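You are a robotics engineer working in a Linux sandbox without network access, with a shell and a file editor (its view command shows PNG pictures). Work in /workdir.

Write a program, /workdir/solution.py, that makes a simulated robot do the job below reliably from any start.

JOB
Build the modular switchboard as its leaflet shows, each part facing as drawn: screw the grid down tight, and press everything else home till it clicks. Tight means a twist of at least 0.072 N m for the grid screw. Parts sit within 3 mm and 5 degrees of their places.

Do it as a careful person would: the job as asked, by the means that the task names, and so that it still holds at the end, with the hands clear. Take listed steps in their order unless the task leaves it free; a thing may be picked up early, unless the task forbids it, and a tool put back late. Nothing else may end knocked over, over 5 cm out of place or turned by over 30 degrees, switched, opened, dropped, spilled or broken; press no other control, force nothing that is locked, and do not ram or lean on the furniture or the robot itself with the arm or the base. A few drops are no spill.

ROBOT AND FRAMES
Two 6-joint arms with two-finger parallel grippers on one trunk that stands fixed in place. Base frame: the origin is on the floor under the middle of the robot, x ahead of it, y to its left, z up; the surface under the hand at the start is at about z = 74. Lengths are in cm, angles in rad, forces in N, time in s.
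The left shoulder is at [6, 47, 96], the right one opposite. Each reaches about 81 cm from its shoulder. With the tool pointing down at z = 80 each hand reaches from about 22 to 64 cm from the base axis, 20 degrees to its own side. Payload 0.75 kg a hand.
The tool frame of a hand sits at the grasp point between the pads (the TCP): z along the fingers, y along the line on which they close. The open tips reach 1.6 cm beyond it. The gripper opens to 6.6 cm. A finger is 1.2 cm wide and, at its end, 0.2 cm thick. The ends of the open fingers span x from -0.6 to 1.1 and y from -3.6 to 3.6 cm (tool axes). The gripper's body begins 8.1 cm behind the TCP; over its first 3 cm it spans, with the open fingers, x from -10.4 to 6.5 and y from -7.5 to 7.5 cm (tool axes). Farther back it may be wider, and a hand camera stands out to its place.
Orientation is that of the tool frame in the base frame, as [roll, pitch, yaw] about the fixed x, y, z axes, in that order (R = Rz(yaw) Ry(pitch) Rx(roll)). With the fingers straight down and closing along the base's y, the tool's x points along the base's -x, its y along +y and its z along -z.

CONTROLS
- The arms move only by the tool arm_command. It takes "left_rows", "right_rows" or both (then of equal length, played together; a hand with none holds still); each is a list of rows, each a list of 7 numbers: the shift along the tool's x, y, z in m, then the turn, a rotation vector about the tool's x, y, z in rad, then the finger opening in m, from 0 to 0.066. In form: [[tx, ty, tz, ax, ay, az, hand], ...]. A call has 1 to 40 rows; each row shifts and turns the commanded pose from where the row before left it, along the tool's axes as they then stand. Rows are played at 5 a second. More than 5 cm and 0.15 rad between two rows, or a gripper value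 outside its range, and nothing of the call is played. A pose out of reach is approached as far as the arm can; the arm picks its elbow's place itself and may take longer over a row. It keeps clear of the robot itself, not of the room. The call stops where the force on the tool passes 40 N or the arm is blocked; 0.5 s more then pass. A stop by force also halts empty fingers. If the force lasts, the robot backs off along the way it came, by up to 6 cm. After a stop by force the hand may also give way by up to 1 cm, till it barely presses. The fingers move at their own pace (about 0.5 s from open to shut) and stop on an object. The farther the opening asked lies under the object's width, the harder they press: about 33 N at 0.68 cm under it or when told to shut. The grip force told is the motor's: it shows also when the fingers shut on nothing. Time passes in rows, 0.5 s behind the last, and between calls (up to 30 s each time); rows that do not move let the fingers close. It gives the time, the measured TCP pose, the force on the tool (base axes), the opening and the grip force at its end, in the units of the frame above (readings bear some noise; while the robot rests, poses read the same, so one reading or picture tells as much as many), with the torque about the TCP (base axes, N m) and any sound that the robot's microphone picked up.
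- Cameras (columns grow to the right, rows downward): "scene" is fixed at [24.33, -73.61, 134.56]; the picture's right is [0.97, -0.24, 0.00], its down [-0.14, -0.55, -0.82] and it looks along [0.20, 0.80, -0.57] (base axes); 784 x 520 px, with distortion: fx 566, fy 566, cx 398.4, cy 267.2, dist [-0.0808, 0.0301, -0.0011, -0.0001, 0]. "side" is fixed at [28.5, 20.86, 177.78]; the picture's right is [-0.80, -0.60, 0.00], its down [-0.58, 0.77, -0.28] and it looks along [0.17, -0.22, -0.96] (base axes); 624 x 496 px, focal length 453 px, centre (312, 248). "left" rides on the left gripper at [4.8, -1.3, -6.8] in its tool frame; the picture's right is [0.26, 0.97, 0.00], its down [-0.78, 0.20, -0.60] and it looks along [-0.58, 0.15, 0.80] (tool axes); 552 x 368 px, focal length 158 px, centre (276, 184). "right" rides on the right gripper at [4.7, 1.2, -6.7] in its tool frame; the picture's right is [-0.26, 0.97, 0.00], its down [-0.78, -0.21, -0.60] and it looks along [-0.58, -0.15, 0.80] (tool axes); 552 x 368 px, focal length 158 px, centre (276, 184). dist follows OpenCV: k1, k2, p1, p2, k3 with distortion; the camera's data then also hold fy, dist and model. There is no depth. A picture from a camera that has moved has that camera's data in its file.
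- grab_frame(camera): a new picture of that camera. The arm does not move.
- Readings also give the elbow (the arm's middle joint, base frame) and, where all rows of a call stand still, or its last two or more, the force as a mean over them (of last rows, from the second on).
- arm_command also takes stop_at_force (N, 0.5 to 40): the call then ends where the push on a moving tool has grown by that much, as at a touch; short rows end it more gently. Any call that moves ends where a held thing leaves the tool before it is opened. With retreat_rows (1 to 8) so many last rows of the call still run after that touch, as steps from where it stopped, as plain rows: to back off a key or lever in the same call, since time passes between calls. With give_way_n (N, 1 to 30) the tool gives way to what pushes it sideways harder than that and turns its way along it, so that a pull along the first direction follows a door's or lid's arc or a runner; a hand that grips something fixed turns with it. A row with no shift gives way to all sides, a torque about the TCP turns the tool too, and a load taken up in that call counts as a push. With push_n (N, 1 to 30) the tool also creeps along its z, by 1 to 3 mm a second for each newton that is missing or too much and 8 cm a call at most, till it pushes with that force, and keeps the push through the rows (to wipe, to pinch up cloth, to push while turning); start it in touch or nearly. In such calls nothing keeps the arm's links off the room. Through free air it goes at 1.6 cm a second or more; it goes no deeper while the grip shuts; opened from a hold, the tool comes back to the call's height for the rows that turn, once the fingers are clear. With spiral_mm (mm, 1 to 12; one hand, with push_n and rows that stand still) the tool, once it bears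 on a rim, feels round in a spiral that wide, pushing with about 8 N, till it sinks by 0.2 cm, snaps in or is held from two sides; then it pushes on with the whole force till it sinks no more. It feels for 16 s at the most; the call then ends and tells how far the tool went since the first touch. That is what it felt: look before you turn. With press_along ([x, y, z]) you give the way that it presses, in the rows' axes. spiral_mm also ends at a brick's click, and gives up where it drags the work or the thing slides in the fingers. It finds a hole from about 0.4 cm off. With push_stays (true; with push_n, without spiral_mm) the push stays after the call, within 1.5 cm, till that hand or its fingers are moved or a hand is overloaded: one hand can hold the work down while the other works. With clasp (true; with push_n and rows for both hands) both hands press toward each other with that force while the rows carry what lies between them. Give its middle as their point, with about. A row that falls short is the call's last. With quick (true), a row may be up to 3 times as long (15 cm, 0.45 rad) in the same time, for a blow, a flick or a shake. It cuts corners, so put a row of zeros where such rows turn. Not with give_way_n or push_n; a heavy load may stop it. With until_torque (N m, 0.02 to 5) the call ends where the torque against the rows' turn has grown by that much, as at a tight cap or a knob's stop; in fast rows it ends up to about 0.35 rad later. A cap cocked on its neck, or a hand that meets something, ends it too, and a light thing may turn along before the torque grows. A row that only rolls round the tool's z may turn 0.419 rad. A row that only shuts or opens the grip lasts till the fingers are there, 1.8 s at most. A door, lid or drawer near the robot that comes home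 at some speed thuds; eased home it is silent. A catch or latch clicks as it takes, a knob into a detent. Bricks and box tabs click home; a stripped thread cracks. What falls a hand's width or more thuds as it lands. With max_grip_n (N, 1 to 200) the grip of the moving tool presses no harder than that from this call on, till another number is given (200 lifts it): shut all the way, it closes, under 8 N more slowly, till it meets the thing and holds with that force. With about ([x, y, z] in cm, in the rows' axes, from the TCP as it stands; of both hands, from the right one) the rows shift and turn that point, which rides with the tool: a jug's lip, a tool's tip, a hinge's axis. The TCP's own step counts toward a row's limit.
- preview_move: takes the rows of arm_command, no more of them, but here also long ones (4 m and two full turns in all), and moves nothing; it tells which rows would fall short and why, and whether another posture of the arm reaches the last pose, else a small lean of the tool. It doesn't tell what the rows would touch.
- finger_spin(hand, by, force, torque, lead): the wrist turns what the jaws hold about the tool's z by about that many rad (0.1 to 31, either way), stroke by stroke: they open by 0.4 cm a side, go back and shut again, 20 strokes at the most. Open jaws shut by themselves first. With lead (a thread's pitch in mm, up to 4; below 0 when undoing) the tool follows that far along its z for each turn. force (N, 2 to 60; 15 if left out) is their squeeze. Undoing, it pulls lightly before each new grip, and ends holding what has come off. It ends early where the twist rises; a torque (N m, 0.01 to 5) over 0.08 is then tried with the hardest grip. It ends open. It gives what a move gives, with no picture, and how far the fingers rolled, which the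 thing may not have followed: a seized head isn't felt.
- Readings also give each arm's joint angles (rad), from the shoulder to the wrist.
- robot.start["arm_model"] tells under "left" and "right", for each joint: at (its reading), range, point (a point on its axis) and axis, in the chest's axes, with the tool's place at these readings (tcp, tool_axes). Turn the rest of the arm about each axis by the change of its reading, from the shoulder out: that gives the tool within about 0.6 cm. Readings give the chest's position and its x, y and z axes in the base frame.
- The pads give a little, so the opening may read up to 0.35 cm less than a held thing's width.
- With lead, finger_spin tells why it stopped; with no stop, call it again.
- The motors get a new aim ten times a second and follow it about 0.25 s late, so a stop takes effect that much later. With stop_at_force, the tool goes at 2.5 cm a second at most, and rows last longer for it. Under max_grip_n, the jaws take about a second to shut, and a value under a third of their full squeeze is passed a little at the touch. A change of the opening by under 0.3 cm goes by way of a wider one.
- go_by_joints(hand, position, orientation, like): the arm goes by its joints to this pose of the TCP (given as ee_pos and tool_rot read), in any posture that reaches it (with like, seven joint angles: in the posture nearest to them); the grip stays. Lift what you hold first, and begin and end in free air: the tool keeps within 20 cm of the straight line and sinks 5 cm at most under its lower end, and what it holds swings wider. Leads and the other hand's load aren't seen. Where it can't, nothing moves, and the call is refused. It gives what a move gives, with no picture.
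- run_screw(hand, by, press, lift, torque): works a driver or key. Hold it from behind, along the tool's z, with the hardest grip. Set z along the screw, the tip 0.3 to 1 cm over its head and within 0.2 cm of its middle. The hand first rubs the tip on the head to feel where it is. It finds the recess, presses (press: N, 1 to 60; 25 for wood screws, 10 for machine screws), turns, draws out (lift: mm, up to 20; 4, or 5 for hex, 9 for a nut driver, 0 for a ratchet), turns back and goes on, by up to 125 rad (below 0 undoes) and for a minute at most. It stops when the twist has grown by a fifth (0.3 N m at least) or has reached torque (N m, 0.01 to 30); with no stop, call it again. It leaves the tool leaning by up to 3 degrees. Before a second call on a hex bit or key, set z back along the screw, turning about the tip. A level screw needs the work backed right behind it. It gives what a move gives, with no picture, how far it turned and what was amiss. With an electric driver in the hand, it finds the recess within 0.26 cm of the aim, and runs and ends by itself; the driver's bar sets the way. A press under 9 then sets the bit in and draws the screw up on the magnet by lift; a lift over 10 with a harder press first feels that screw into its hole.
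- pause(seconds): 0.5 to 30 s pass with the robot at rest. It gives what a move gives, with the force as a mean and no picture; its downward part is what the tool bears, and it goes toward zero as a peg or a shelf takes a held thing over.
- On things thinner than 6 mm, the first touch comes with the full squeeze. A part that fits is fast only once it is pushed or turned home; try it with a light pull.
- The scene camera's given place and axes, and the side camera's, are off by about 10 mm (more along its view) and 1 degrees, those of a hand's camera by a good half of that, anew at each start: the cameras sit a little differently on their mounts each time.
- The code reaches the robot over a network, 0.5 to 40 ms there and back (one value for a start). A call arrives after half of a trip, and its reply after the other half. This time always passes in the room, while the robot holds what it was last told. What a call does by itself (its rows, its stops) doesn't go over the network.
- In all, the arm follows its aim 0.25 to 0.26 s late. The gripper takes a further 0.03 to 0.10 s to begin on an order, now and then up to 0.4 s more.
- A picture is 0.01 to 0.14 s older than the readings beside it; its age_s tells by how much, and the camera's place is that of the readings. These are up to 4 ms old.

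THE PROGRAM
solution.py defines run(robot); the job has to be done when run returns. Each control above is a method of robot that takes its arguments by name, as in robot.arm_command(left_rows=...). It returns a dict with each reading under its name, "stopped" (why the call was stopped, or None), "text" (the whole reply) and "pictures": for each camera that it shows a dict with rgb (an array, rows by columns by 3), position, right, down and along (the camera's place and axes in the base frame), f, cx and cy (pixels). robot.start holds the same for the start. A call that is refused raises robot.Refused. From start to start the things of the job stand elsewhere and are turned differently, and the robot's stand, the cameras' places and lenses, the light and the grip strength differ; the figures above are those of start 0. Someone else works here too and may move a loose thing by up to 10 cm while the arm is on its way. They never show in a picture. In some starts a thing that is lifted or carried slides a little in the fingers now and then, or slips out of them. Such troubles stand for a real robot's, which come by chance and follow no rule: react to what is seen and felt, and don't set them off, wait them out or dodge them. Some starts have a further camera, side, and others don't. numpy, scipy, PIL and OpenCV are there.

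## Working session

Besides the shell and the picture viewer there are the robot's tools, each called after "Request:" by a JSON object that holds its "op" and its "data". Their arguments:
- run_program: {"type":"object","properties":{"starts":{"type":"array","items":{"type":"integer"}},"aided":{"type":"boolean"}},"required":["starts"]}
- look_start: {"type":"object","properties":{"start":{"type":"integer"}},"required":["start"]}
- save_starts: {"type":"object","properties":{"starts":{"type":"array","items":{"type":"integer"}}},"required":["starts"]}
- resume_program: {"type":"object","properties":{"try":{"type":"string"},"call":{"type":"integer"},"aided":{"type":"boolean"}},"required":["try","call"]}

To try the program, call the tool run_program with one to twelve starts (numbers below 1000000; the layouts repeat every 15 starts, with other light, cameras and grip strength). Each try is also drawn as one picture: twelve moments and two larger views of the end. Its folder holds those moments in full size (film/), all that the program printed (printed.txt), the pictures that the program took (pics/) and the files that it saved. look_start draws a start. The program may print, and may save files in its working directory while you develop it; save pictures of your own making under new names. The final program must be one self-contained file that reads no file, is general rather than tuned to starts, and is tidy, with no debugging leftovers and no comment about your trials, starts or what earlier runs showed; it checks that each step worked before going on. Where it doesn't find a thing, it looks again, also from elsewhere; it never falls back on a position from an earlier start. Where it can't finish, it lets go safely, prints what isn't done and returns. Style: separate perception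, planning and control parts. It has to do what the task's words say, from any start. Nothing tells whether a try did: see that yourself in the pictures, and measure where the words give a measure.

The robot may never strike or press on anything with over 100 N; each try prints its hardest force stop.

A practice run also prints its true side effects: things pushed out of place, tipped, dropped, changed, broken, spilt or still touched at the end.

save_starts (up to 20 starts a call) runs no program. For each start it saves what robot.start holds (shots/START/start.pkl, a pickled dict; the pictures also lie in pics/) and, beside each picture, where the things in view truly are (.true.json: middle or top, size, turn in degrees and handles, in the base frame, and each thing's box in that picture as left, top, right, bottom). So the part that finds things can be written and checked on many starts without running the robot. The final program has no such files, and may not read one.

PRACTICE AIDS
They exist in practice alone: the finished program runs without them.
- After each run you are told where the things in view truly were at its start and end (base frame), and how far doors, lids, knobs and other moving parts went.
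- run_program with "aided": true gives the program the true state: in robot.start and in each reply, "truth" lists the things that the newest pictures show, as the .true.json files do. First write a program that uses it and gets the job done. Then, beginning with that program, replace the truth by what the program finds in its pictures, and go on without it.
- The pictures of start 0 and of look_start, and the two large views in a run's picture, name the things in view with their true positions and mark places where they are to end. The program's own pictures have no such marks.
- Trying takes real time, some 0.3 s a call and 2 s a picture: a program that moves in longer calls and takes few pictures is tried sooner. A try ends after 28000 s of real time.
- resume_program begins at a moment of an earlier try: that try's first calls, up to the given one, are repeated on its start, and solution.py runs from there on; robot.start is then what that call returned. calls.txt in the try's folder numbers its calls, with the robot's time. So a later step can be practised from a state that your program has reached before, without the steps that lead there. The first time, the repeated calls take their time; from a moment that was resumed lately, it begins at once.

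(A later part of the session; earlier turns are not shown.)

```bash
cd /workdir && cat src/d_planning.py
```

```text
# ======================================================================================
# Planning
# ======================================================================================

LEANS = lattice(*[np.linspace(-40, 40, 9) * DEG] * 2, [0])
ATTITUDES = np.array([turn(lean) @ turn(roll * Z) @ FINGERS_DOWN for lean in LEANS[length(LEANS) < 43 * DEG]
                      for roll in np.arange(-180, 180, 20) * DEG])
FINGER_GAP, SEAT_GAP = 0.9, 0.25  # how much wider than a part the fingers open: on the bench, and in the box
SKEWS = np.arange(-45, 46, 15) * DEG  # closing fingers turn a part that lies this much askew to them
RELAY_COST, SKEW_COST = 5, 12
STROKE = 5.2  # how far the wrist turns a screw in one go
SWING = np.linspace(0.84, -0.84, 22)  # the headings through which a level hand turns the upright screwdriver
DRIVER_RELAY = shift(*RACK_PLACES[0] + np.array([0, 1.6, -0.35])) @ turn(-93.7 * DEG * X) @ shift(z=-HANDLE)


class Failure(Exception):
    """A step did not work."""


def strain(arm, tools):
    """How hard it is for the arm to work finely at these tool poses; infinite where it cannot get there."""
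    linkage, q = arm.linkage, arm.calibration.joints(tools)
    spare = (np.minimum(q - linkage.low, linkage.high - q) / [0.1, 0.04, 0.1, 0.1, 0.06, 0.15]).min(-1)
    bend = np.minimum(q[..., 2], (q + arm.calibration.error(q))[..., 2]) - linkage.crank
    stretch = 1 / np.sin(np.maximum(bend, 0.1) / 2)
    cost = 0.5 * np.maximum(stretch - 2, 0) ** 2 + np.maximum(2 - spare, 0) ** 2
    return np.where((spare > 1) & (bend > 0.3) & (linkage.posture * q[..., 4] > 0.3) & (abs(q[..., 3]) < 1.6), cost, np.inf)


def clearance(body, tools, things):
    """For each tool pose, the least room between the body (points with their margins) and the things."""
    points, margins = body
    if tools[..., 0, 0].size * len(points) > 40_000:
        return np.concatenate([clearance(body, half, things) for half in np.array_split(tools, 2)])
    placed = points @ np.swapaxes(tools[..., :3, :3], -1, -2) + tools[..., None, :3, 3]
    room = np.full(placed.shape[:-1], 5.0)
    for thing in things:
        local = apply(inverse(thing.pose), placed)
        near = ((local > thing.shape.low - 4) & (local < thing.shape.high + 4)).all(-1)
        room[near] = np.minimum(room[near], thing.shape.distance(local[near]))
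    return (room - margins).min(-1)


def within_reach(arm, tool, pivot=np.zeros(3)):
    """The tool pose, leant towards the shoulder about a point of its frame as far as it takes for the arm to reach it."""
    shoulder = apply(arm.calibration.base, arm.linkage.shoulder)
    for _ in range(45):
        if length(tool[:3, 3] - tool[:3, 2] * arm.linkage.hand - shoulder) < arm.linkage.span - 1.2:
            break
        lean = DEG * unit(np.cross(shoulder - tool[:3, 3], tool[:3, 2]))
        tool = nudged(tool @ shift(*pivot), np.r_[0, 0, 0, lean]) @ shift(*-pivot)
    return tool


def sweep(arm, start, goal, pace=1.0):
    """Tool poses, a row apart, along a straight line; the last joint turns evenly, within its range."""
    rolls = arm.calibration.joints(np.array([start, goal]))[:, 5]
    swing = unit(np.cross(start[:3, 2], goal[:3, 2])) * np.arccos(np.clip(start[:3, 2] @ goal[:3, 2], -1, 1))
    way = goal[:3, 3] - start[:3, 3]
    count = int(max(length(way) / 3.5, (np.ptp(rolls) + length(swing) + length(way[:2]) / 50) / 0.13) / pace) + 1
    poses = []
    for fraction in np.arange(1, count) / count:
        pose = within_reach(arm, nudged(start, fraction * np.r_[way, swing]))
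        roll = rolls[0] + fraction * (rolls[1] - rolls[0]) - arm.calibration.joints(pose)[5]
        poses.append(pose @ turn(arm.linkage.sense * roll * Z))
    return poses + [goal]


def route(arm, goal, things):
    """The lowest free way to the goal: straight up, across, and straight down."""
    start, body = arm.tool, arm.body()
    tips = [pose[2, 3] for pose in (start, goal)]
    best, best_room = None, 0.3
    for retreat, rise in itertools.product((0, 5, 10), (0, 1.5, 3, 4.5, 6, 8, 10, 13, 16)):
        ends = [within_reach(arm, shift(z=max(min(tips) + rise - pose[2, 3], 0)) @ pose) for pose in (start, goal)]
        stops = [ends[0], *(within_reach(arm, shift(-retreat) @ end) for end in ends if retreat), ends[1]]
        across = [pose for a, b in itertools.pairwise(stops) for pose in sweep(arm, a, b)]
        if np.isinf(strain(arm, np.array(across))).any():
            continue
        room = clearance(body, np.array([ends[0], *across]), things).min()
        if room > best_room + 0.1:
            best, best_room = sweep(arm, start, ends[0], 0.6) + across + sweep(arm, ends[1], goal, 0.5), room
        if room > 1.8:
            break
    if best is None:
        raise Failure("there is no free way for the arm")
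    return best


def viewpoints(arm, target, distance, things, glance=0.0):
    """Free tool poses from which the hand camera has the target in the open part of its picture, a glance aside."""
    eye = arm.calibration.mount[:3, 3]
    tools, outward = ATTITUDES.copy(), unit(eye * [1, 1, 0])
    tools[:, :3, 3] = target - tools[:, :3, :3] @ (eye + distance * apply(turn(glance * outward), unit(Z - 0.2 * outward)))
    tools = tools[strain(arm, tools) < 2]
    return tools[clearance(arm.body(), tools, things) > 2]


def search_pattern(near):
    """Points to look at, each with the camera's distance: three rounds over the bench, outwards from a point."""
    views = []
    for distance, offset in ((17, 0), (14, 4), (21, -3)):
        targets = lattice(np.array([-10, 2, 13]) + offset / 2, np.arange(-36, 37, 9) + offset, [2])
        targets[:, 2] += 3 * (abs(targets[:, :2]) < [BOX_X, BOX_Y]).all(1)
        views += [(target, distance) for target in targets[np.argsort(length(targets[:, :2] - near[:2]))]]
    return views


def grasps(kind):
    """Tool poses in the part's frame that hold it, and the part's width between the pads."""
    tools, widths = [], []
    for (point, heading, width), half, pitch in itertools.product(kind.grips, (0, np.pi), range(-180, 180, 6)):
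        tools.append(shift(*point) @ turn((heading + half + np.pi / 2) * Z) @ turn(pitch * DEG * Y)
                     @ FINGERS_DOWN @ shift(*-PAD))
        widths.append(width)
    return np.array(tools), np.array(widths)


def posture_cost(arm, tools):
    tilt = np.arccos(np.clip(-tools[..., 2, 2], -1, 1))
    camera_high = np.maximum(tools[..., 2, 0], 0)
    cost = strain(arm, tools) + (tilt / (30 * DEG)) ** 2 + (tools[..., 2, 1] / 0.15) ** 2 + 2 * camera_high
    return np.where((tilt < 56 * DEG) & (abs(tools[..., 2, 1]) < 0.4), cost, np.inf)


def crowding_cost(arm, tools, opening, things):
    """The cost of the hand's nearness to things while it comes straight down to the tool poses."""
    body = hand_points(min(opening, WIDEST), arm.calibration.mount)
    room = np.min([clearance(body, shift(z=rise) @ tools, things) for rise in (0, 1, 2.5, 4.5)], 0)
    return np.where(room > -0.1, (np.maximum(0.5 - room, 0) / 0.3) ** 2, np.inf)


def grasp_costs(arm, tools, openings, things):
    """What it costs to have the hand at each of the tool poses, with the fingers that far open."""
    costs = posture_cost(arm, tools)
    for opening in set(openings):
        chosen = (costs < 30) & (openings == opening)
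        costs[chosen] += crowding_cost(arm, tools[chosen], opening, things)
    return np.where((costs < 30) & (openings < WIDEST), costs, np.inf)


def askew(tools, widths, skew):
    """The grasps turned about the upright through their pads, and the openings that they then need."""
    pads = tools[:, :3, :3] @ PAD + tools[:, :3, 3]
    turned = turn(skew * Z) @ tools
    turned[:, :3, 3] += pads - apply(turn(skew * Z), pads)
    return turned, (widths + 2.3 * abs(np.sin(skew))) / np.cos(skew) + FINGER_GAP


@dataclass
class Carry:
    """One way to take a part and to put it somewhere else."""
    cost: float = np.inf
    arm: object = None
    take: np.ndarray = None  # the tool in the part's frame as the fingers close
    opening: float = 0.0
    held: np.ndarray = None  # the part in the tool's frame once they have closed
    width: float = 0.0
    goal: np.ndarray = None
    final: bool = True  # whether the goal is the part's seat, and not a place to change the grasp
    then: object = None  # the carry that is to follow

    def ends(self, pose):
        """The tool's poses wherever it takes or leaves a part that starts from this pose."""
        return [pose @ self.take, self.goal @ inverse(self.held), *(self.then.ends(self.goal) if self.then else ())]


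def cheapest(carries):
    return min(carries, key=lambda carry: carry.cost, default=Carry())


def plan_direct(arms, kind, pose, goals, things, gap=FINGER_GAP, skews=(0,)):
    """The best way to move a part to one of the goals in a single grasp, which opens by the gap there."""
    tools, widths = grasps(kind)
    carries = []
    for arm, skew in itertools.product(arms, skews):
        takes, openings = askew(pose @ tools, widths, skew)
        costs = grasp_costs(arm, takes, openings, things) + SKEW_COST * abs(skew)
        usable = np.flatnonzero(np.isfinite(costs))
        for goal in goals if len(usable) else ():
            total = costs[usable] + 1.5 * grasp_costs(arm, goal @ tools[usable], widths[usable] + gap, things)
            i = usable[total.argmin()]
            carries.append(Carry(total.min(), arm, inverse(pose) @ takes[i], openings[i], inverse(tools[i]), widths[i], goal))
    return cheapest(carries)


def free_places(kind, rests, things):
    """Poses on the mat, in these ways of resting, where the part has room all round; for a plate, the empty racks."""
    if kind.plate:
        places = np.array([shift(*place) @ t for place in RACK_PLACES for t in kind.turns(2)])
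        return places[clearance((kind.shape.surface() * 0.9, 0), shift(z=0.3) @ places, things) > 0.1]
    spots = [shift(*spot) for spot in lattice(np.arange(-10.6, 18, 1.5), np.arange(-38, 38, 1.5), [0])]
    yaws = kind.turns(1 if kind.symmetry == ROUND and len(rests) == 1 else 12)
    places = (np.array(spots)[:, None] @ np.array([yaw @ rest for yaw in yaws for rest in rests])).reshape(-1, 4, 4)
    corners = kind.shape.corners() @ np.swapaxes(places[:, :3, :3], 1, 2) + places[:, None, :3, 3]
    places = places[((corners[..., 0] > MAT_X[0]) & (abs(corners[..., 1]) < MAT_Y[1])).all(1)]
    others = [thing for thing in things if thing.shape is not BENCH]
    for points, rise in ((kind.shape.corners(), 0), (kind.shape.surface(), 0), (kind.shape.surface(), 1.5)):
        places = places[clearance((points, 0), shift(z=rise) @ places, others) > 1.0]
    return places


def plan_relay(arms, part, places, things, goals=(), skews=(0,)):
    """A carry to one of the places; where goals are given, to one from which a second carry leads to them."""
    tools, widths = grasps(part.kind)

    def ease(ends):
        costs = np.full(len(places), np.inf)
        for arm in arms:
            there = np.min([grasp_costs(arm, *end, things) for end in ends], 0)
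            usable = np.argsort(there)[:min(np.isfinite(there).sum(), 80)]
            here = posture_cost(arm, places[:, None] @ tools[usable])
            costs = np.minimum(costs, (there[usable] + here).min(1, initial=np.inf))
        return costs

    rough = ease([askew(part.pose @ tools, widths, skew) for skew in skews])
    if goals:
        rough += ease([(goal @ tools, widths + SEAT_GAP) for goal in goals])
    best, tried = Carry(), 0
    while rough.min(initial=np.inf) < best.cost - 1 and tried < (10 if best.arm else 60):
        place, tried = places[rough.argmin()], tried + 1
        rough += 1.5 * (length(places[:, :3, 3] - place[:3, 3]) < 2) * (places[:, :3, 0] @ place[:3, 0] > 0.8)
        first = plan_direct(arms, part.kind, part.pose, [place], things, skews=skews)
        if goals:
            first.then = plan_direct(arms, part.kind, place, goals, things, SEAT_GAP)
            first.cost += first.then.cost
        best = cheapest([best, first])
    return replace(best, cost=best.cost + RELAY_COST, final=False)


def plan_towards(arms, parts, seat_pose, things):
    """Of these like parts the one that is the easiest to bring to the seat, and its next carry."""
    kind = parts[0].kind
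    goals = [seat_pose @ t for t in kind.turns(kind.symmetry)]

    def direct(part, around):
        return plan_direct(arms, kind, part.pose, goals, around, SEAT_GAP)

    def relay(part, around):
        return plan_relay(arms, part, free_places(kind, [shift()], around), around, goals)

    def fetch(part, around):
        """Brings nearer what no hand can take squarely, and lays on its side what lies upside down."""
        sides = [rest @ t for rest, _ in resting_poses(kind, True)[1:] for t in kind.turns(2)]
        if tilt_of(part.pose) > 2:
            return plan_relay(arms, part, free_places(kind, sides, around), around)
        if tilt_of(part.pose) > 1 or np.isinf(plan_direct(arms, kind, part.pose, [part.pose], around).cost):
            return plan_relay(arms, part, free_places(kind, [shift()], around), around, skews=SKEWS)
        return Carry()

    best = parts[0], Carry()
    for (good_enough, way), part in itertools.product(((0, direct), (RELAY_COST + 4, relay), (99, fetch)), parts):
        if best[1].cost > good_enough:
            carry = way(part, [thing for thing in things if thing is not part])
            best = min(best, (part, carry), key=lambda plan: plan[1].cost)
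    return best


def plan_carry(arms, parts, seat_pose, things, loose):
    """The next part to take, and its carry: one of these like parts, or a loose one that is in the hand's way."""
    part, carry = plan_towards(arms, parts, seat_pose, things)
    if np.isfinite(carry.cost):
        return part, carry
    movable = [other for other in loose if other not in parts and not other.kind.plate]
    part, carry = plan_towards(arms, parts, seat_pose, [thing for thing in things if thing not in movable])
    if np.isfinite(carry.cost):
        ends = np.array(carry.ends(part.pose))
        hand = hand_points(carry.opening, carry.arm.calibration.mount)
        kept_free = [Thing(Shape(solids=block(9, 5, -12, 2, -2)), end) for end in ends]
        rooms = {other: min(clearance(hand, ends, [other]).min(), clearance((part.shape.surface(), 0.5), carry.goal, [other]))
                 for other in movable}
        for other in sorted((other for other in movable if rooms[other] < 0.5), key=rooms.get):
            around = [thing for thing in things if thing is not other]
            aside = plan_relay(arms, other, free_places(other.kind, [shift()], around + kept_free), around)
            if np.isfinite(aside.cost):
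                return other, aside
    raise Failure(f"no hand can take the {part.kind.name} where it lies")


def plan_set_down(arm, things):
    """A free place near the hand where it can stand or lay down what it holds."""
    kind = arm.load.kind
    lying = [rest @ t for rest, _ in resting_poses(kind, True) for t in kind.turns(kind.outlines)]
    for rests in ([shift()], lying):
        places = free_places(kind, rests, things)
        tools = places @ inverse(arm.load.pose)
        costs = posture_cost(arm, tools) + 0.05 * length(tools[:, :3, 3] - arm.tool[:3, 3])
        near = np.argsort(costs)[:200]
        costs = costs[near] + crowding_cost(arm, tools[near], arm.width + FINGER_GAP, things)
        if np.isfinite(costs).any():
            return places[near[costs.argmin()]]
    raise Failure(f"there is no place to put the {kind.name} down")


def plan_press(arms, part, point, things):
    """The arm, the opening and the tool's pose with which the fingertips touch the part on both sides of the point."""
    tools, widths = grasps(part.kind)
    tools, openings = part.pose @ tools, 0.5 * widths
    lowest = FINGERTIP - np.clip(5 * tools[:, 2, :1], -0.48, 0.48) * X
    tools[:, :3, 3] = point - (tools[:, :3, :3] @ lowest[..., None])[..., 0]
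    costs = np.array([grasp_costs(arm, shift(z=0.2) @ tools, openings, things) for arm in arms])
    if np.isinf(costs.min()):
        raise Failure(f"no hand can press on the {part.kind.name}")
    arm, best = np.unravel_index(costs.argmin(), costs.shape)
    return arms[arm], openings[best], tools[best]


def plan_turning(arms, point):
    """The arm that can best spin its upright tool over the point, and the tool's pose at the start of a stroke."""
    options = []
    for arm in arms:
        tool = within_reach(arm, shift(*point) @ FINGERS_DOWN @ shift(z=-FINGERTIP[2]))
        tool = shift(*point - apply(tool, FINGERTIP * Z)) @ tool
        tool = tool @ turn(-arm.linkage.sense * arm.calibration.joints(tool)[5] * Z)
        options.append((strain(arm, tool) + 100 * tilt_of(tool @ FINGERS_DOWN), arm, tool @ turn(-STROKE / 2 * Z)))
    cost, arm, tool = min(options, key=lambda option: option[0])
    if np.isinf(cost):
        raise Failure("no hand can stand upright over the screw")
    return arm, tool


def handle_holds(stations, pitches, depths):
    """Poses of the screwdriver across the fingers, with its tip on the camera's side and pitched forward."""
    return [shift(*FINGERTIP - depth * Z) @ turn(-(90 + pitch) * DEG * Y) @ shift(z=-station)
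            for station, pitch, depth in lattice(stations, pitches, depths)]


WORKING_HOLDS = handle_holds([HANDLE], [0, 5], [1.25, 1.1, 0.95, 0.8])
FAR_HOLDS = handle_holds([HANDLE, HANDLE + 3], [0, 10, 20, 25, 30, 35], [1.05, 0.85, 0.7, 0.55])


def plan_handling(arm, pose, holds, things):
    """The best of these holds for a screwdriver that lies at the pose. The goal is that pose, spun to suit the hand."""
    spun, width, carries = pose @ np.array(DRIVER.turns(120)), 2 * DRIVER.shape.high[0], []
    for hold in holds:
        tools, fingertip = spun @ inverse(hold), apply(inverse(hold), FINGERTIP)
        costs = strain(arm, tools) + 10 * (1 + tools[:, 2, 2]) - 8 * length(fingertip[:2]) + abs(fingertip[2] - HANDLE)
        usable = np.flatnonzero((costs < 20) & (tools[:, 2, 2] < -0.6))
        if len(usable):
            costs = costs[usable] + crowding_cost(arm, tools[usable], width + FINGER_GAP, things)
            carries.append(Carry(costs.min(), arm, inverse(hold), width + FINGER_GAP, hold, width, spun[usable[costs.argmin()]]))
    return cheapest(carries)


def plan_laying(arm, places, things):
    """The first of these places at which the hand can let go of the screwdriver, just above it if need be."""
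    for place, rise in itertools.product(places, (0.1, 0.35, 0.6)):
        carry = plan_handling(arm, shift(z=rise) @ place, [arm.load.pose], things)
        if np.isfinite(carry.cost):
            return carry.goal
    raise Failure("there is no place to put the screwdriver down")


def driving_pose(arm, hold, tip, heading):
    """The tool's pose that has the screwdriver upright on its tip, swung by the heading out of the arm's plane."""
    outward, fingers = tip - apply(arm.calibration.base, arm.linkage.shoulder), hold[2, :3]
    yaw = np.arctan2(outward[1], outward[0]) - np.arctan2(fingers[1], fingers[0]) + heading
    return shift(*tip) @ turn(yaw * Z) @ inverse(hold)


def driving_room(arm, head):
    """The room that the screwdriver and the hand take up while they work over a screw's head."""
    hand = Shape(solids=span((-24, 3.5), (-5.8, 5.8), (-32, -3)) + span((0, 6.6), (-3, 3), (-10, -6)))
    return [Thing(Shape(solids=drum(0.5, 0, 10) + drum(2, 10, 35)), shift(*head)),
            *(Thing(hand, driving_pose(arm, arm.load.pose, head, heading)) for heading in SWING[::7])]


def plan_watching(arm, point, things):
    """The two tool poses from which the hand camera best tells where a thing stands over the point."""
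    tools = np.empty((0, 4, 4))
    for distance, glance in lattice([13, 15, 17, 20, 23, 27], [0, -0.45, 0.45, -0.8, 0.8]):
        if len(tools) < 1000:
            tools = np.concatenate([tools, viewpoints(arm, point, distance, things, glance)])
    rays = (tools @ arm.calibration.mount)[:, :3, 3] - point
    easy = (arm.calibration.joints(tools)[:, 4] > 0.5) & (unit(rays)[:, 2] > 0.4)
    tools, rays = tools[easy], rays[easy]
    blur = length(rays) / np.sqrt(length(unit(rays)[:, :2]))
    joints = arm.calibration.joints(tools)
    costs = np.hypot(blur[:, None], blur) / (length(np.cross(unit(rays)[:, None], unit(rays))) + 1e-6)
    costs *= 1 + 0.06 * length(joints[:, None] - joints)
    if costs.min(initial=np.inf) > 200:
        raise Failure("the other hand cannot watch the screw")
    return [tools[i] for i in np.unravel_index(costs.argmin(), costs.shape)]
```

```bash
cd /workdir && cat src/e_control.py && cat dev/harness.py dev/build.py
```

```text
# ======================================================================================
# Control
# ======================================================================================


def camera_pose(shot):
    pose = shift(*shot["position"])
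    pose[:3, :3] = Rotation.from_matrix(np.array([shot["right"], shot["down"], shot["along"]]).T).as_matrix()
    return pose


class Arm:
    """Moves one arm in the work frame, and makes up for the sag and the friction of its soft joints."""

    SAG = np.array([0, -11.2, -7.6, -7, -2.4, 0]) / 1000
    FRICTION = np.array([2, 4.5, 4, 3.3, 3.4, 3.2]) / 1000
    LOAD_FRICTION = np.array([0, 5.7, 4, 0, 2, 0]) / 1000

    def __init__(self, robot, side, sounds):
        self.robot, self.side, self.sounds = robot, side, sounds
        self.linkage = Linkage(robot.start, side)
        self.read(robot.start)
        mount = inverse(self.linkage.pose(self.q)) @ camera_pose(robot.start["pictures"][side])
        self.calibration = Calibration(self.linkage, mount)
        self.aim = self.q  # what the motors were last told; None where the robot has changed that by itself
        self.trim = np.zeros(6)
        self.opening = WIDEST
        self.load = None  # what the hand holds, placed in the tool's frame
        self.holds = []  # the poses in which to expect it there

    def read(self, reply):
        pose = shift(*reply[self.side + "_ee_pos"])
        pose[:3, :3] = Rotation.from_euler("xyz", reply[self.side + "_tool_rot"]).as_matrix()
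        self.linkage.posture = -1 if reply[self.side + "_joint angles"][5] < 0 else 1
        self.q = self.linkage.joints(pose)
        self.width = reply[self.side + "_width"]
        self.force, self.torque = (np.array(reply[self.side + name]) for name in ("_contact_force", "_ft_torque"))
        self.stopped = reply.get("stopped")
        self.sounds.update((reply.get("heard") or "").replace(",", " ").split())
        self.reply = reply  #dbg
        if reply.get("heard") or self.stopped or 'out of reach' in reply['text']: report(self, '  !')  #dbg

    @property
    def tool(self):
        return self.calibration.tool(self.q)

    @property
    def rest(self):
        """A pose on the arm's own side, out of the other arm's way."""
        return self.calibration.base @ shift(*self.linkage.shoulder + [29, 0, 10]) @ FINGERS_DOWN

    def station(self, bend):
        """Joint angles with room for the wrist to bend up or down like this, on the way from the shoulder to the box."""
        outward = -apply(self.calibration.base, self.linkage.shoulder)
        return np.array([self.linkage.sense * np.arctan2(outward[1], outward[0]), 0, 2.06, 0, bend, 0])

    def twist_about(self, point):
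        """The torque on the tool about the upright through the point, in N m."""
        return (self.torque + np.cross(self.tool[:3, 3] - point, self.force) / 100)[2]

    def body(self):
        """Points on the hand and on what it holds, with their margins."""
        points, margins = hand_points(max(self.width, self.opening), self.calibration.mount)
        if self.load:
            held = apply(self.load.pose, self.load.shape.surface())
            points, margins = np.r_[points, held], np.r_[margins, np.zeros(len(held))]
        return points, margins

    def aims(self, joints):
        """The aims that draw the joints through these angles; the first one only takes up the slack."""
        at, aims = self.q, []
        for q in joints:
            levers = self.linkage.weight_levers(q)
            pull = np.clip((q - at) / 0.001, -1, 1)
            lead = self.trim + self.SAG * levers + pull * (self.FRICTION + self.LOAD_FRICTION * abs(levers))
            aims += [q + lead] if aims else [at + lead, q + lead]
            at = np.where(abs(pull) < 1, at, q)
        return aims

    def play(self, steps, **options):
        """Sends rows for these steps in the tool's axes."""
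        rows = [[*np.round(np.divide(step, [100, 100, 100, 1, 1, 1]), 7).tolist(), self.opening / 100] for step in steps]
        for first in range(0, len(rows), 40):
            try:
                self.read(self.robot.arm_command(**{self.side + "_rows": rows[first:first + 40]}, **options))
            except self.robot.Refused as refusal:
                self.aim = None
                raise Failure("the robot refused a move") from refusal
            if self.stopped or "push_n" in options:
                self.aim = None
                return

    def follow(self, tools):
        """Runs through the tool poses, one in each row."""
        self.follow_joints(self.calibration.joints(np.array(tools)))

    def follow_joints(self, joints):
        if self.aim is None:
            self.settle(self.tool, learn=False)
        aims, steps = self.aims(joints), []
        for before, after in itertools.pairwise(map(self.linkage.pose, [self.aim, *aims])):
            step = difference(inverse(before) @ after, shift())
            count = int(max(length(step[:3]) / 4.9, length(step[3:]) / 0.149)) + 1
            steps += [np.r_[apply(turn(-step[3:] * i / count), step[:3]), step[3:]] / count for i in range(count)]
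        self.aim = aims[-1]
        self.play(steps)
        if self.stopped:
            raise Failure("the arm was stopped on its way")

    def settle(self, goal, learn=True):
        """Goes the last millimetres to a pose, by an aim that does not build on earlier ones."""
        aim = self.aims([self.calibration.joints(goal)])[-1]
        pose = self.linkage.pose(aim)
        try:
            self.read(self.robot.go_by_joints(hand=self.side, position=pose[:3, 3].tolist(),
                                              orientation=Rotation.from_matrix(pose[:3, :3]).as_euler("xyz").tolist(),
                                              like=np.insert(aim, 2, 0).tolist()))
            self.aim = self.q if self.stopped else aim
        except self.robot.Refused:
            self.aim = self.q if self.aim is None else self.aim
            self.follow([goal])
        if learn and length(goal[:3, 3] - self.tool[:3, 3]) < 0.4:
            self.trim = np.clip(self.trim + 0.15 * (self.calibration.joints(goal) - self.q), -0.008, 0.008)

    def go(self, goal, pace=1.0):
        self.follow(sweep(self, self.tool, goal, pace))

    def travel(self, goal, things):
        self.follow(route(self, goal, things))
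        self.settle(goal)

    def move_joints(self, goal):
        """Turns all joints evenly to these angles."""
        self.follow_joints(np.linspace(self.q, goal, int(abs(goal - self.q).max() / 0.09) + 2)[1:])

    def wait(self):
        self.read(self.robot.pause(seconds=0.5))

    def grip(self, opening, rows=3, **options):
        self.opening = float(np.clip(opening, 0, WIDEST))
        self.play(np.zeros((rows, 6)), **options)

    def push(self, force, rows, **options):
        """Presses straight down."""
        self.play(np.zeros((rows, 6)), push_n=force, press_along=(-self.tool[2, :3]).tolist(), **options)

    def roll(self, angle, rate=0.4, **options):
        """Turns the last joint alone."""
        if self.aim is None:
            self.settle(self.tool, learn=False)
        count = int(abs(angle) / rate) + 1
        self.aim = self.aim + self.linkage.sense * angle * np.eye(6)[5]
        self.play([np.eye(6)[5] * angle / count] * count, **options)

    def picture(self):
        shot = self.robot.grab_frame(camera=self.side)["pictures"][self.side]
        return Picture(shot, self.q, self.width, self.calibration.mount, self.calibration.camera(self.q)[0])
import pickle as _pk, time as _time, traceback as _tb, json as _json, glob as _glob, os as _os
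np.set_printoptions(precision=2,suppress=True,linewidth=220)
_LOG=[];_SAY=[None];OPT={}
def say(*a):
    if a and isinstance(a[0],str) and a[0]=='FAILURE':
        OPT['fails']=OPT.get('fails',99)-1
        if OPT['fails']<0: say('LAST FAILURE',a[1]);raise SystemError('too many failures')
    a=[round(float(x),2) if isinstance(x,(float,np.floating)) else x for x in a]
    s=' '.join(' '.join(map(str,a)).replace('[ ','[').split())
    if _SAY[0] is None: print(f'[{len(_LOG)}]',s)
    elif _SAY[0]:
        with open(_SAY[0],'a') as f: print(f'[{len(_LOG)}]',s,file=f)
def pp(T): return 'None' if T is None else f'{T[:3,3]} y{np.degrees(yaw_of(T)):.1f} t{np.degrees(tilt_of(T)):.1f}'
def dd(d): return '<'+' '.join(f'{v*100:.0f}' for v in d[:3])+'|'+' '.join(f'{v:.1f}' for v in np.degrees(d[3:]))+'>'
def report(arm,tag,goal=None):
    r=arm.reply
    extra=[l.replace('; the commanded pose is now the measured one','')[:130] for l in r['text'].split('\n') if not l.startswith(('left_','right_','chest','clock','truth','stops so')) and 'joints allow' not in l]
    if _SAY[0] and 'torque grew' not in str(extra): say(tag,'w',arm.width,*extra)
class Recorder:
    def __init__(s,robot): s.robot=robot;s.start=robot.start;s.Refused=robot.Refused;s.f=open('log.pkl','wb');_pk.dump(('start',{},dict(robot.start)),s.f);s.truth=robot.start.get('truth');s.last=robot.start;s.moved=0
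    def __getattr__(s,name):
        def call(**kw):
            try: r=getattr(s.robot,name)(**kw)
            except s.robot.Refused as e:
                _LOG.append(name);_pk.dump((name,kw,str(e)),s.f);say('REFUSED',name,str(e)[:150]);raise
            q=dict(r)
            if q.get('pictures'): q['pictures']={k:dict(v,rgb=cv2.imencode('.png',np.asarray(v['rgb'],np.uint8))[1]) for k,v in q['pictures'].items()}
            if r.get('truth'): s.truth=r['truth']
            _LOG.append(name);_pk.dump((name,kw,q),s.f);s.f.flush()
            if name!='grab_frame': s.last=r;s.moved=len(_LOG)
            if s.last['clock']>OPT.get('clock',1e9): raise SystemError('time is up')
            return r
        return call
class _P(_pk.Pickler):
    def persistent_id(s,o):
        if isinstance(o,Recorder): return 'robot'
        if isinstance(o,(Kind,Shape)):
            for k,v in globals().items():
                if v is o: return k
                if isinstance(v,Kind) and v.shape is o: return k+'.shape'
        if isinstance(o,type) and globals().get(o.__name__) is o and o is not Rotation: return o.__name__
    def reducer_override(s,o):
        if type(o) in (Job,Builder,Arm,Linkage,Calibration,Thing,Part,Seat,Fit,Picture): return (object.__new__,(type(o),),o.__dict__)
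        return NotImplemented
class _Q(_P):
    def persistent_id(s,o):
        if isinstance(o,(Fit,Picture)) or any(o is x for x in s.drop): return 'none'
        return _P.persistent_id(s,o)
def snap(tag,J,x=None):
    if not _SAY[0] and 'snapfile' not in OPT: return
    import io;b=io.BytesIO();q=_Q(b);q.drop=[a.calibration.views for a in J.arms]+[a.reply for a in J.arms];q.dump((J,x))
    with open(OPT.get('snapfile','snaps.pkl'),'ab') as f: _pk.dump((J.arms[0].robot.__dict__.get('i',len(_LOG)),tag,b.getvalue()),f)
Linkage.posture=1
def load_state(f,robot):
    u=_pk.Unpickler(open(f,'rb'));u.persistent_load=lambda k:robot if k=='robot' else eval(k);return u.load()
def checkpoint(J):
    i=J.progress
    if 'n' not in OPT: OPT['n']=start_number(J.arms[0].robot) if isinstance(OPT.get('skip'),dict) else None
    sk=OPT.get('skip',())
    if i in (sk.get(OPT['n'],()) if isinstance(sk,dict) else sk): return False
    say('SEAT',i,J.steps()[i][0],'call',J.arms[0].robot.moved,'t',J.arms[0].robot.last['clock'])
    with open(f'state{i}.pkl','wb') as f: _P(f).dump(J)
    if i>=OPT.get('until',99): raise SystemError('until')
    return True
def screws_truth(J,new=False):
    R=J.arms[0].robot
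    if not R.truth or (new and not OPT.get('watch')): return ''
    if new: J.arm.picture();snap('obs',J,J.arms[0].tool@J.arms[0].load.pose)
    return [(t['yaw'],t['centre'][2]) for t in R.truth if t['name']=='grid screw' and t['centre'][2]>78]
def start_number(robot):
    for f in _glob.glob('/workdir/shots/*/pics/*scene.json'):
        if length(np.subtract(_json.load(open(f))['position'],robot.start['pictures']['scene']['position']))<.02: return int(f.split('/')[3])
def restored(robot):
    if robot.start['clock']>1:
        J=load_state('/workdir/runs/'+OPT['state'],robot);J.__class__=Job
        if 'keep_out' not in J.__dict__:
            J.keep_out=[];J.driver_home=shift(15.25,5.8)@DRIVER_LYING;J.loose.append(Part(DRIVER,J.driver_home));n=sum(s.done for s in J.seats);J.progress=n+1+3*(n>5)
        for a in J.arms: a.read(robot.start)
        for s,t in zip(J.seats,leaflet()): s.entry,s.release,s.force,s.pose=t.entry,t.release,t.force,t.pose
        J.progress=OPT.get('progress',J.progress)
        return J
_run=globals().get('run')
def run(robot):
    _SAY[0]='say.txt';t=_time.time();c=_time.process_time();R=Recorder(robot)
    try: globals().get('experiment',_run)(R)
    except SystemError as e: say(e)
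    except Exception: say(_tb.format_exc());print(_tb.format_exc()[-400:])
    say('END clock',R.last['clock'],'real',_time.time()-t,'cpu',_time.process_time()-c,'MB',__import__('resource').getrusage(0).ru_maxrss//1000)
import sys,glob,re
def build(extra=None,final=False):
    parts=[open(f).read().rstrip('\n')+'\n' for f in sorted(glob.glob('/workdir/src/[a-z]_*.py'))]
    s='\n\n'.join(parts)
    if final: s=''.join(l.replace('  #final','') for l in s.splitlines(True) if '#dbg' not in l)
    else:
        s=''.join(l for l in s.splitlines(True) if '#final' not in l)
        s+='\n\n'+open('/workdir/dev/harness.py').read()
        for e in extra or []: s+='\n\n'+(f'OPT.update({e})' if '=' in e else open(e).read())
    return s
if __name__=='__main__':
    a=sys.argv[1:]
    s=build(final=True) if a==['final'] else build(a)
    compile(s,'solution.py','exec');open('/workdir/solution.py','w').write(s);print(len(s.splitlines()),'lines')
```

```bash
cd /workdir && sed -n 1,300p src/c_perception.py
```

```text
# ======================================================================================
# Perception
# ======================================================================================


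class Picture:
    """One picture of a hand camera, with the arm's state and the camera's pose in the work frame."""

    def __init__(self, shot, joints, opening, mount, camera):
        self.rgb = cv2.GaussianBlur(np.asarray(shot["rgb"], np.float32), (0, 0), 0.7)
        self.focal = shot["f"]
        self.middle = np.array([shot["cx"], shot["cy"]]) - 0.5
        self.size = np.array(self.rgb.shape[1::-1])
        self.joints, self.opening, self.mount, self.camera = joints, opening, mount, camera
        fingers = np.zeros(self.rgb.shape[:2], np.uint8)
        for corners in self.project(apply(self.tool, finger_corners(opening))):
            for piece in np.concatenate([corners[:-1], corners[1:]], 1):
                cv2.fillConvexPoly(fingers, cv2.convexHull(np.round(piece).astype(np.int32)), 1)
        self.fingers = cv2.dilate(fingers, np.ones((9, 9), np.uint8)) > 0

    @property
    def eye(self):
        return self.camera[:3, 3]

    @property
    def tool(self):
        return self.camera @ inverse(self.mount)

    def project(self, points):
        local = (points - self.eye) @ self.camera[:3, :3]
        return local[..., :2] / np.maximum(local[..., 2:], 0.02) * self.focal + self.middle

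    def shows(self, points):
        """Whether the points lie in the picture, and off the fingers or between them."""
        pixels, tool = self.project(points), self.tool
        inside = np.clip(pixels, 4, self.size - 5)
        between = (abs((points - tool[:3, 3]) @ tool[:3, :3]) < [4, self.opening / 2 + 0.25, 3]).all(-1)
        return (inside == pixels).all(-1) & (between | ~self.fingers[inside[..., 1].astype(int), inside[..., 0].astype(int)])

    def colours(self, pixels):
        flat = pixels.reshape(-1, 2).astype(np.float32)
        padded = np.resize(flat, (len(flat) // 1024 + 1, 1024, 2))
        values = cv2.remap(self.rgb, padded, None, cv2.INTER_LINEAR, borderMode=cv2.BORDER_REPLICATE)
        return values.reshape(-1, 3)[:len(flat)].reshape(pixels.shape[:-1] + (3,))

    def tones(self, points):
        """Logarithms of the colours at the points: lightness, red over blue, green over both."""
        return np.log(self.colours(self.project(points)) + 8) @ np.array([[1 / 3] * 3, [1, 0, -1], [-0.5, 1, -0.5]]).T

    def mat_tone(self):
        points = lattice(np.arange(MAT_X[0] + 0.7, MAT_X[1]), np.arange(MAT_Y[0] + 0.5, MAT_Y[1]), [0])
        points = points[self.shows(points)]
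        points = points[~self.blocked(points, [Thing(BOX)], 0.3)]
        tones = self.tones(points[np.argsort(length(points - self.eye))])
        tones = tones[tones[:, 1] < -0.15][:300]
        return np.median(tones, 0) if len(tones) > 10 else np.array([4.4, -0.35, 0.01])

    def blocked(self, points, things, margin=-0.03):
        hidden = np.zeros(len(points), bool)
        rays = unit(points - self.eye)
        for thing in things:
            near = ~hidden & (length(np.cross(rays, thing.pose[:3, 3] - self.eye)) < thing.shape.radius + 0.5)
            if near.any():
                hidden[near] = thing.hides(self.eye, points[near], margin)
        return hidden


@dataclass
class Fit:
    pose: np.ndarray
    information: np.ndarray
    sought: int
    found: int

    @property
    def share(self):
        return self.found / max(self.sought, 1)


def edge_points(picture, thing, others, spacing=6.0):
    """Points along the edges of the thing that the picture should show, and the edges' normals in it."""
    edges = apply(thing.pose, thing.shape.outline(apply(inverse(thing.pose), picture.eye)))
    along = edges[:, 1] - edges[:, 0]
    sight = edges.mean(1) - picture.eye
    counts = np.minimum(length(np.cross(along, sight)) / length(sight) ** 2 * picture.focal / spacing + 0.85, 60)
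    index = np.repeat(np.arange(len(edges)), counts.astype(int))
    fractions = (np.arange(len(index)) - np.searchsorted(index, index) + 0.8) / (counts.astype(int)[index] + 0.6)
    points = edges[index, 0] + fractions[:, None] * along[index]
    pixels = picture.project(points)
    tangents = unit(picture.project(points + 1e-3 * along[index]) - pixels)
    keep = picture.shows(points) & (length(points - picture.eye) < 55)
    keep[keep] = ~picture.blocked(points[keep], [thing, *others])
    return points[keep], tangents[keep, ::-1] * [-1, 1]


def nearest_edges(picture, pixels, normals, reach):
    """Where the colour changes most within reach of the pixels, along the normals, and by how much."""
    steps = np.arange(-reach - 1.5, reach + 1.6, 0.5)
    sideways = np.array([-2, -0.7, 0.7, 2])[:, None, None, None] * (normals[:, ::-1] * [-1, 1])[:, None]
    profile = picture.colours(pixels[:, None] + steps[:, None] * normals[:, None] + sideways).mean(0)
    change = length(profile[:, 2:] - profile[:, :-2])
    before, at, after, steps = change[:, :-2], change[:, 1:-1], change[:, 2:], steps[2:-2]
    score = ((at >= before) & (at > after)) * np.sqrt(at) * np.exp(-0.5 * (steps / (0.6 * reach)) ** 2)
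    best = np.arange(len(pixels)), score.argmax(1)
    bend = np.minimum(before[best] - 2 * at[best] + after[best], -1e-6)
    offsets = steps[best[1]] + np.clip(0.25 * (before[best] - after[best]) / bend, -0.5, 0.5)
    return pixels + offsets[:, None] * normals, at[best] * (score[best] > 0)


def fit_edges(sights, pose, covariance, reaches, others=()):
    """Moves a pose, within its covariance, till the edges of the things that ride on it match the pictures.

    Each sight is a picture with these things, placed relative to the pose; the others may hide them.
    """
    guess, stiffness = pose, np.linalg.inv(covariance)
    for reach in reaches:
        local, planes, depths, strengths = [], [], [], []
        for picture, things in sights:
            placed = [Thing(thing.shape, pose @ thing.pose) for thing in things]
            for thing in placed:
                points, normals = edge_points(picture, thing, [t for t in (*placed, *others) if t is not thing])
                pixels, strength = nearest_edges(picture, picture.project(points), normals, reach)
                view = inverse(picture.camera)[:3]
                planes.append(np.c_[normals * picture.focal, ((picture.middle - pixels) * normals).sum(1)] @ view)
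                depths.append(np.tile(view[2], (len(points), 1)))
                local.append(apply(inverse(pose), points))
                strengths.append(strength)
        local, planes, depths, strengths = map(np.concatenate, (local, planes, depths, strengths))
        for scale in np.maximum(reach * 0.5 ** np.arange(5), 0.2 * reach + 0.2):
            points = apply(pose, local)
            depth = np.maximum((points * depths[:, :3]).sum(1) + depths[:, 3], 0.1)
            misses = ((points * planes[:, :3]).sum(1) + planes[:, 3]) / depth
            slopes = np.c_[planes[:, :3], np.cross(points - pose[:3, 3], planes[:, :3])] / depth[:, None]
            weights = np.minimum(strengths / 8, 1) ** 2 / (1 + (misses / scale) ** 2) ** 2 / max(1, scale) ** 2
            information = slopes.T @ (slopes * weights[:, None])
            pull = slopes.T @ (weights * misses) + stiffness @ difference(pose, guess)
            pose = nudged(pose, -np.linalg.solve(information + stiffness, pull))
    return Fit(pose, information, len(misses), int(((abs(misses) < 1) & (strengths > 3)).sum()))


class Calibration:
    """Where one arm's tool and camera truly are, learnt from pictures of its fingers and of the bench."""

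    OFFSETS, SAG, ORIGIN, MOUNT = slice(0, 6), slice(6, 12), slice(12, 15), slice(15, 21)
    PRIOR = np.array([0.04, 0.02, 0.02, 0.05, 0.05, 0.05] + [0.01] * 6 + [30, 30, 0.5] + [0.7] * 3 + [0.012] * 3)
    SCATTER = spread(0.05, 0.05, 0.05, 0.003, 0.003, 0.003)

    def __init__(self, linkage, given_mount):
        self.linkage, self.given_mount = linkage, given_mount
        self.guess = np.zeros(len(self.PRIOR))
        self.guess[self.ORIGIN] = 45, 0, MAT_HEIGHT
        self.values, self.covariance = self.guess.copy(), spread(*self.PRIOR)
        self.stiffness = np.linalg.inv(self.covariance)
        self.views = []

    @property
    def mount(self):
        return nudged(self.given_mount, self.values[self.MOUNT])

    @property
    def base(self):
        """The robot's base frame in the work frame."""
        return shift(*-self.values[self.ORIGIN])

    def error(self, q):
        return self.values[self.OFFSETS] + self.values[self.SAG] * self.linkage.weight_levers(q)

    def tool(self, q):
        return self.base @ self.linkage.pose(q + self.error(q))

    def joints(self, tools):
        """What the motors read when the tool is at these poses of the work frame."""
        true = self.linkage.joints(inverse(self.base) @ tools)
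        return true - self.error(true - self.error(true))

    def camera(self, q):
        """The camera's pose, and its step for a unit change of each calibration value."""
        tool, motion = self.linkage.motion(q + self.error(q))
        camera = tool @ self.mount
        motion = lever(camera[:3, 3] - tool[:3, 3]) @ motion
        return self.base @ camera, np.hstack([motion, motion * self.linkage.weight_levers(q), -np.eye(6, 3),
                                              np.kron(np.eye(2), tool[:3, :3])])

    def learn_mount(self, mount, information):
        known = np.linalg.inv(np.linalg.inv(information + np.eye(6)) + spread(*[0.015] * 3, *[0.002] * 3))
        block_of = self.MOUNT, self.MOUNT
        self.stiffness[block_of] = np.diag(self.PRIOR[self.MOUNT] ** -2) + known
        self.values[self.MOUNT] = self.guess[self.MOUNT] = difference(mount, self.given_mount)
        self.covariance = np.linalg.inv(self.stiffness)

    def learn_view(self, q, camera, information):
        self.views.append((q, camera, np.linalg.inv(np.linalg.inv(information + 1e-3 * np.eye(6)) + self.SCATTER)))
        if len(self.views) > 60:
            del self.views[20]
        for _ in range(4 if len(self.views) < 12 else 1):
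            stiffness, pull = self.stiffness.copy(), self.stiffness @ (self.guess - self.values)
            for joints, seen, weight in self.views:
                expected, slopes = self.camera(joints)
                miss = difference(seen, expected)
                if len(self.views) > 8:
                    weight = weight / np.sqrt(1 + miss @ weight @ miss / 12)
                stiffness += slopes.T @ weight @ slopes
                pull += slopes.T @ weight @ miss
            self.covariance = np.linalg.inv(stiffness)
            self.values = self.values + self.covariance @ pull

    def doubt(self, q):
        """The covariance of the camera's pose."""
        slopes = self.camera(q)[1]
        return slopes @ self.covariance @ slopes.T + 2 * self.SCATTER


def locate(pictures, thing, covariance, reaches, others=()):
    """Fits the pose of one thing to the pictures."""
    return fit_edges([(picture, [Thing(thing.shape)]) for picture in pictures], thing.pose, covariance, reaches, others)


def locate_camera(sights, covariance, reaches, others=()):
    """Fits the pose of the camera, the same in all the sights, to things whose places are known."""
    camera = sights[0][0].camera
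    riding = [(picture, [Thing(t.shape, inverse(camera) @ t.pose) for t in things]) for picture, things in sights]
    fit = fit_edges(riding, camera, covariance, reaches, others)
    return replace(fit, pose=camera @ inverse(fit.pose) @ camera)


def place_camera(picture, covariance, things, others, load):
    """Fits the camera to near things, whose edges may lie close together or behind the load in the hand."""
    expected, best = picture.camera, None
    for x, y in ((0, 0), (0.25, 0), (-0.25, 0), (0, 0.25), (0, -0.25)):
        picture.camera = shift(x, y) @ expected
        for reaches, margin in (((6, 4, 3), 0.2), ((2, 2), 0.1)):
            held = [Thing(load.shape.grown(margin), picture.tool @ load.pose)] if load else []
            fit = locate_camera([(picture, things)], covariance, reaches, others + held)
            picture.camera = fit.pose
        if best is None or fit.share > best.share + 0.03:
            best = fit
        if best.share > 0.92:
            break
    return best


def find_mount(pictures):
    """The camera's pose in the tool frame, from pictures of the dark fingers before a light wall."""
    given = pictures[0].mount
    offsets = lattice(*[np.linspace(-1.8, 1.8, 25)] * 3)
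    contrast, sights = 0, []
    for picture in pictures:
        picture.camera = given
        picture.fingers[:] = False
        fingers = Thing(Shape(finger_edges(picture.opening, picture.eye)))
        points, normals = edge_points(picture, fingers, [], 12)
        cores = np.c_[0.3 + 0 * points[:, 0], np.sign(points[:, 1]) * (picture.opening / 2 + 0.55), 0 * points[:, 0]]
        normals *= np.sign(((picture.project(points) - picture.project(cores)) * normals).sum(1))[:, None]
        pixels = picture.project(points - offsets[:, None])
        for distance in (-5, -2, 2, 5):
            light = np.minimum(picture.colours(pixels + distance * normals).mean(-1), 130)
            contrast = contrast + np.sign(distance) * light.sum(1)
        sights.append((picture, [fingers]))
    for picture in pictures:
        picture.camera = shift(*offsets[np.argmax(contrast)]) @ given
    return locate_camera(sights, spread(*Calibration.PRIOR[Calibration.MOUNT]), (8, 4, 2))


def find_box(picture):
    """The camera's pose in the work frame, from a picture whose camera is roughly placed over the mat."""
    cell = 0.5
    axis = np.arange(-50, 50, cell)
    points = lattice(axis, axis, [BOX_TOP - 1]).reshape(len(axis), len(axis), 3)
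    rgb = picture.colours(picture.project(points)) + 10
    wood = np.clip((rgb[..., 0] - rgb[..., 2]) / (rgb[..., 0] + rgb[..., 2]) - 0.1, -0.25, 0.25) * picture.shows(points)
    near = np.arange(-18, 18.1, cell)
    candidates = []
    for yaw in np.arange(-16, 17, 4) * DEG:
        gap = (abs(apply(turn(-yaw * Z), lattice(near, near, [0]))[:, :2]) - [BOX_X, BOX_Y]).max(1)
        pattern = ((gap < 0.3) * 1.0 - 1.3 * ((gap > 0.3) & (gap < 4))).reshape(len(near), len(near))
        match = cv2.filter2D(wood, -1, pattern, borderType=cv2.BORDER_CONSTANT)
        x, y, _ = points.reshape(-1, 3)[match.argmax()]
        candidates.append((match.max(), turn(-yaw * Z) @ shift(-x, -y) @ picture.camera))
    fits = []
    for _, camera in sorted(candidates, key=lambda candidate: -candidate[0])[:4]:
        about_box = lever(camera[:3, 3] - BOX_TOP * Z)
        covariance = about_box @ spread(2, 2, 2, 0.07, 0.07, 0.07) @ about_box.T
        for scale in (0.95, 1.0, 1.05):
            picture.camera = shift(*camera[:3, 3] * (scale - 1)) @ camera
            picture.camera = locate_camera([(picture, [Thing(BOX)])], covariance, (8, 5, 3)).pose
            fits.append(locate_camera([(picture, [Thing(BOX), Thing(BENCH)])], covariance, (6, 3, 2)))
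    return max(fits, key=lambda fit: fit.found)


def colour_miss(pictures, part, others):
    """How badly the colours of the part's patches match the pictures, from 0 to 1."""
    spots = np.array(part.kind.patches)
    points, normals = apply(part.pose, spots[:, :3]), spots[:, 3:6] @ part.pose[:3, :3].T
    upright = 1 - np.maximum(normals[:, 2:], 0)
    expected, tolerance = spots[:, 6:9] - upright * [0.9, 0, 0], spots[:, 9:] + upright * [0.3, 0.1, 0.02]
    misses, weights = np.zeros(len(spots)), np.zeros(len(spots))
    for picture in pictures:
        sight = picture.eye - points
        weight = picture.shows(points) * np.maximum((unit(sight) * normals).sum(1) - 0.3, 0) * (20 / length(sight)) ** 3
```

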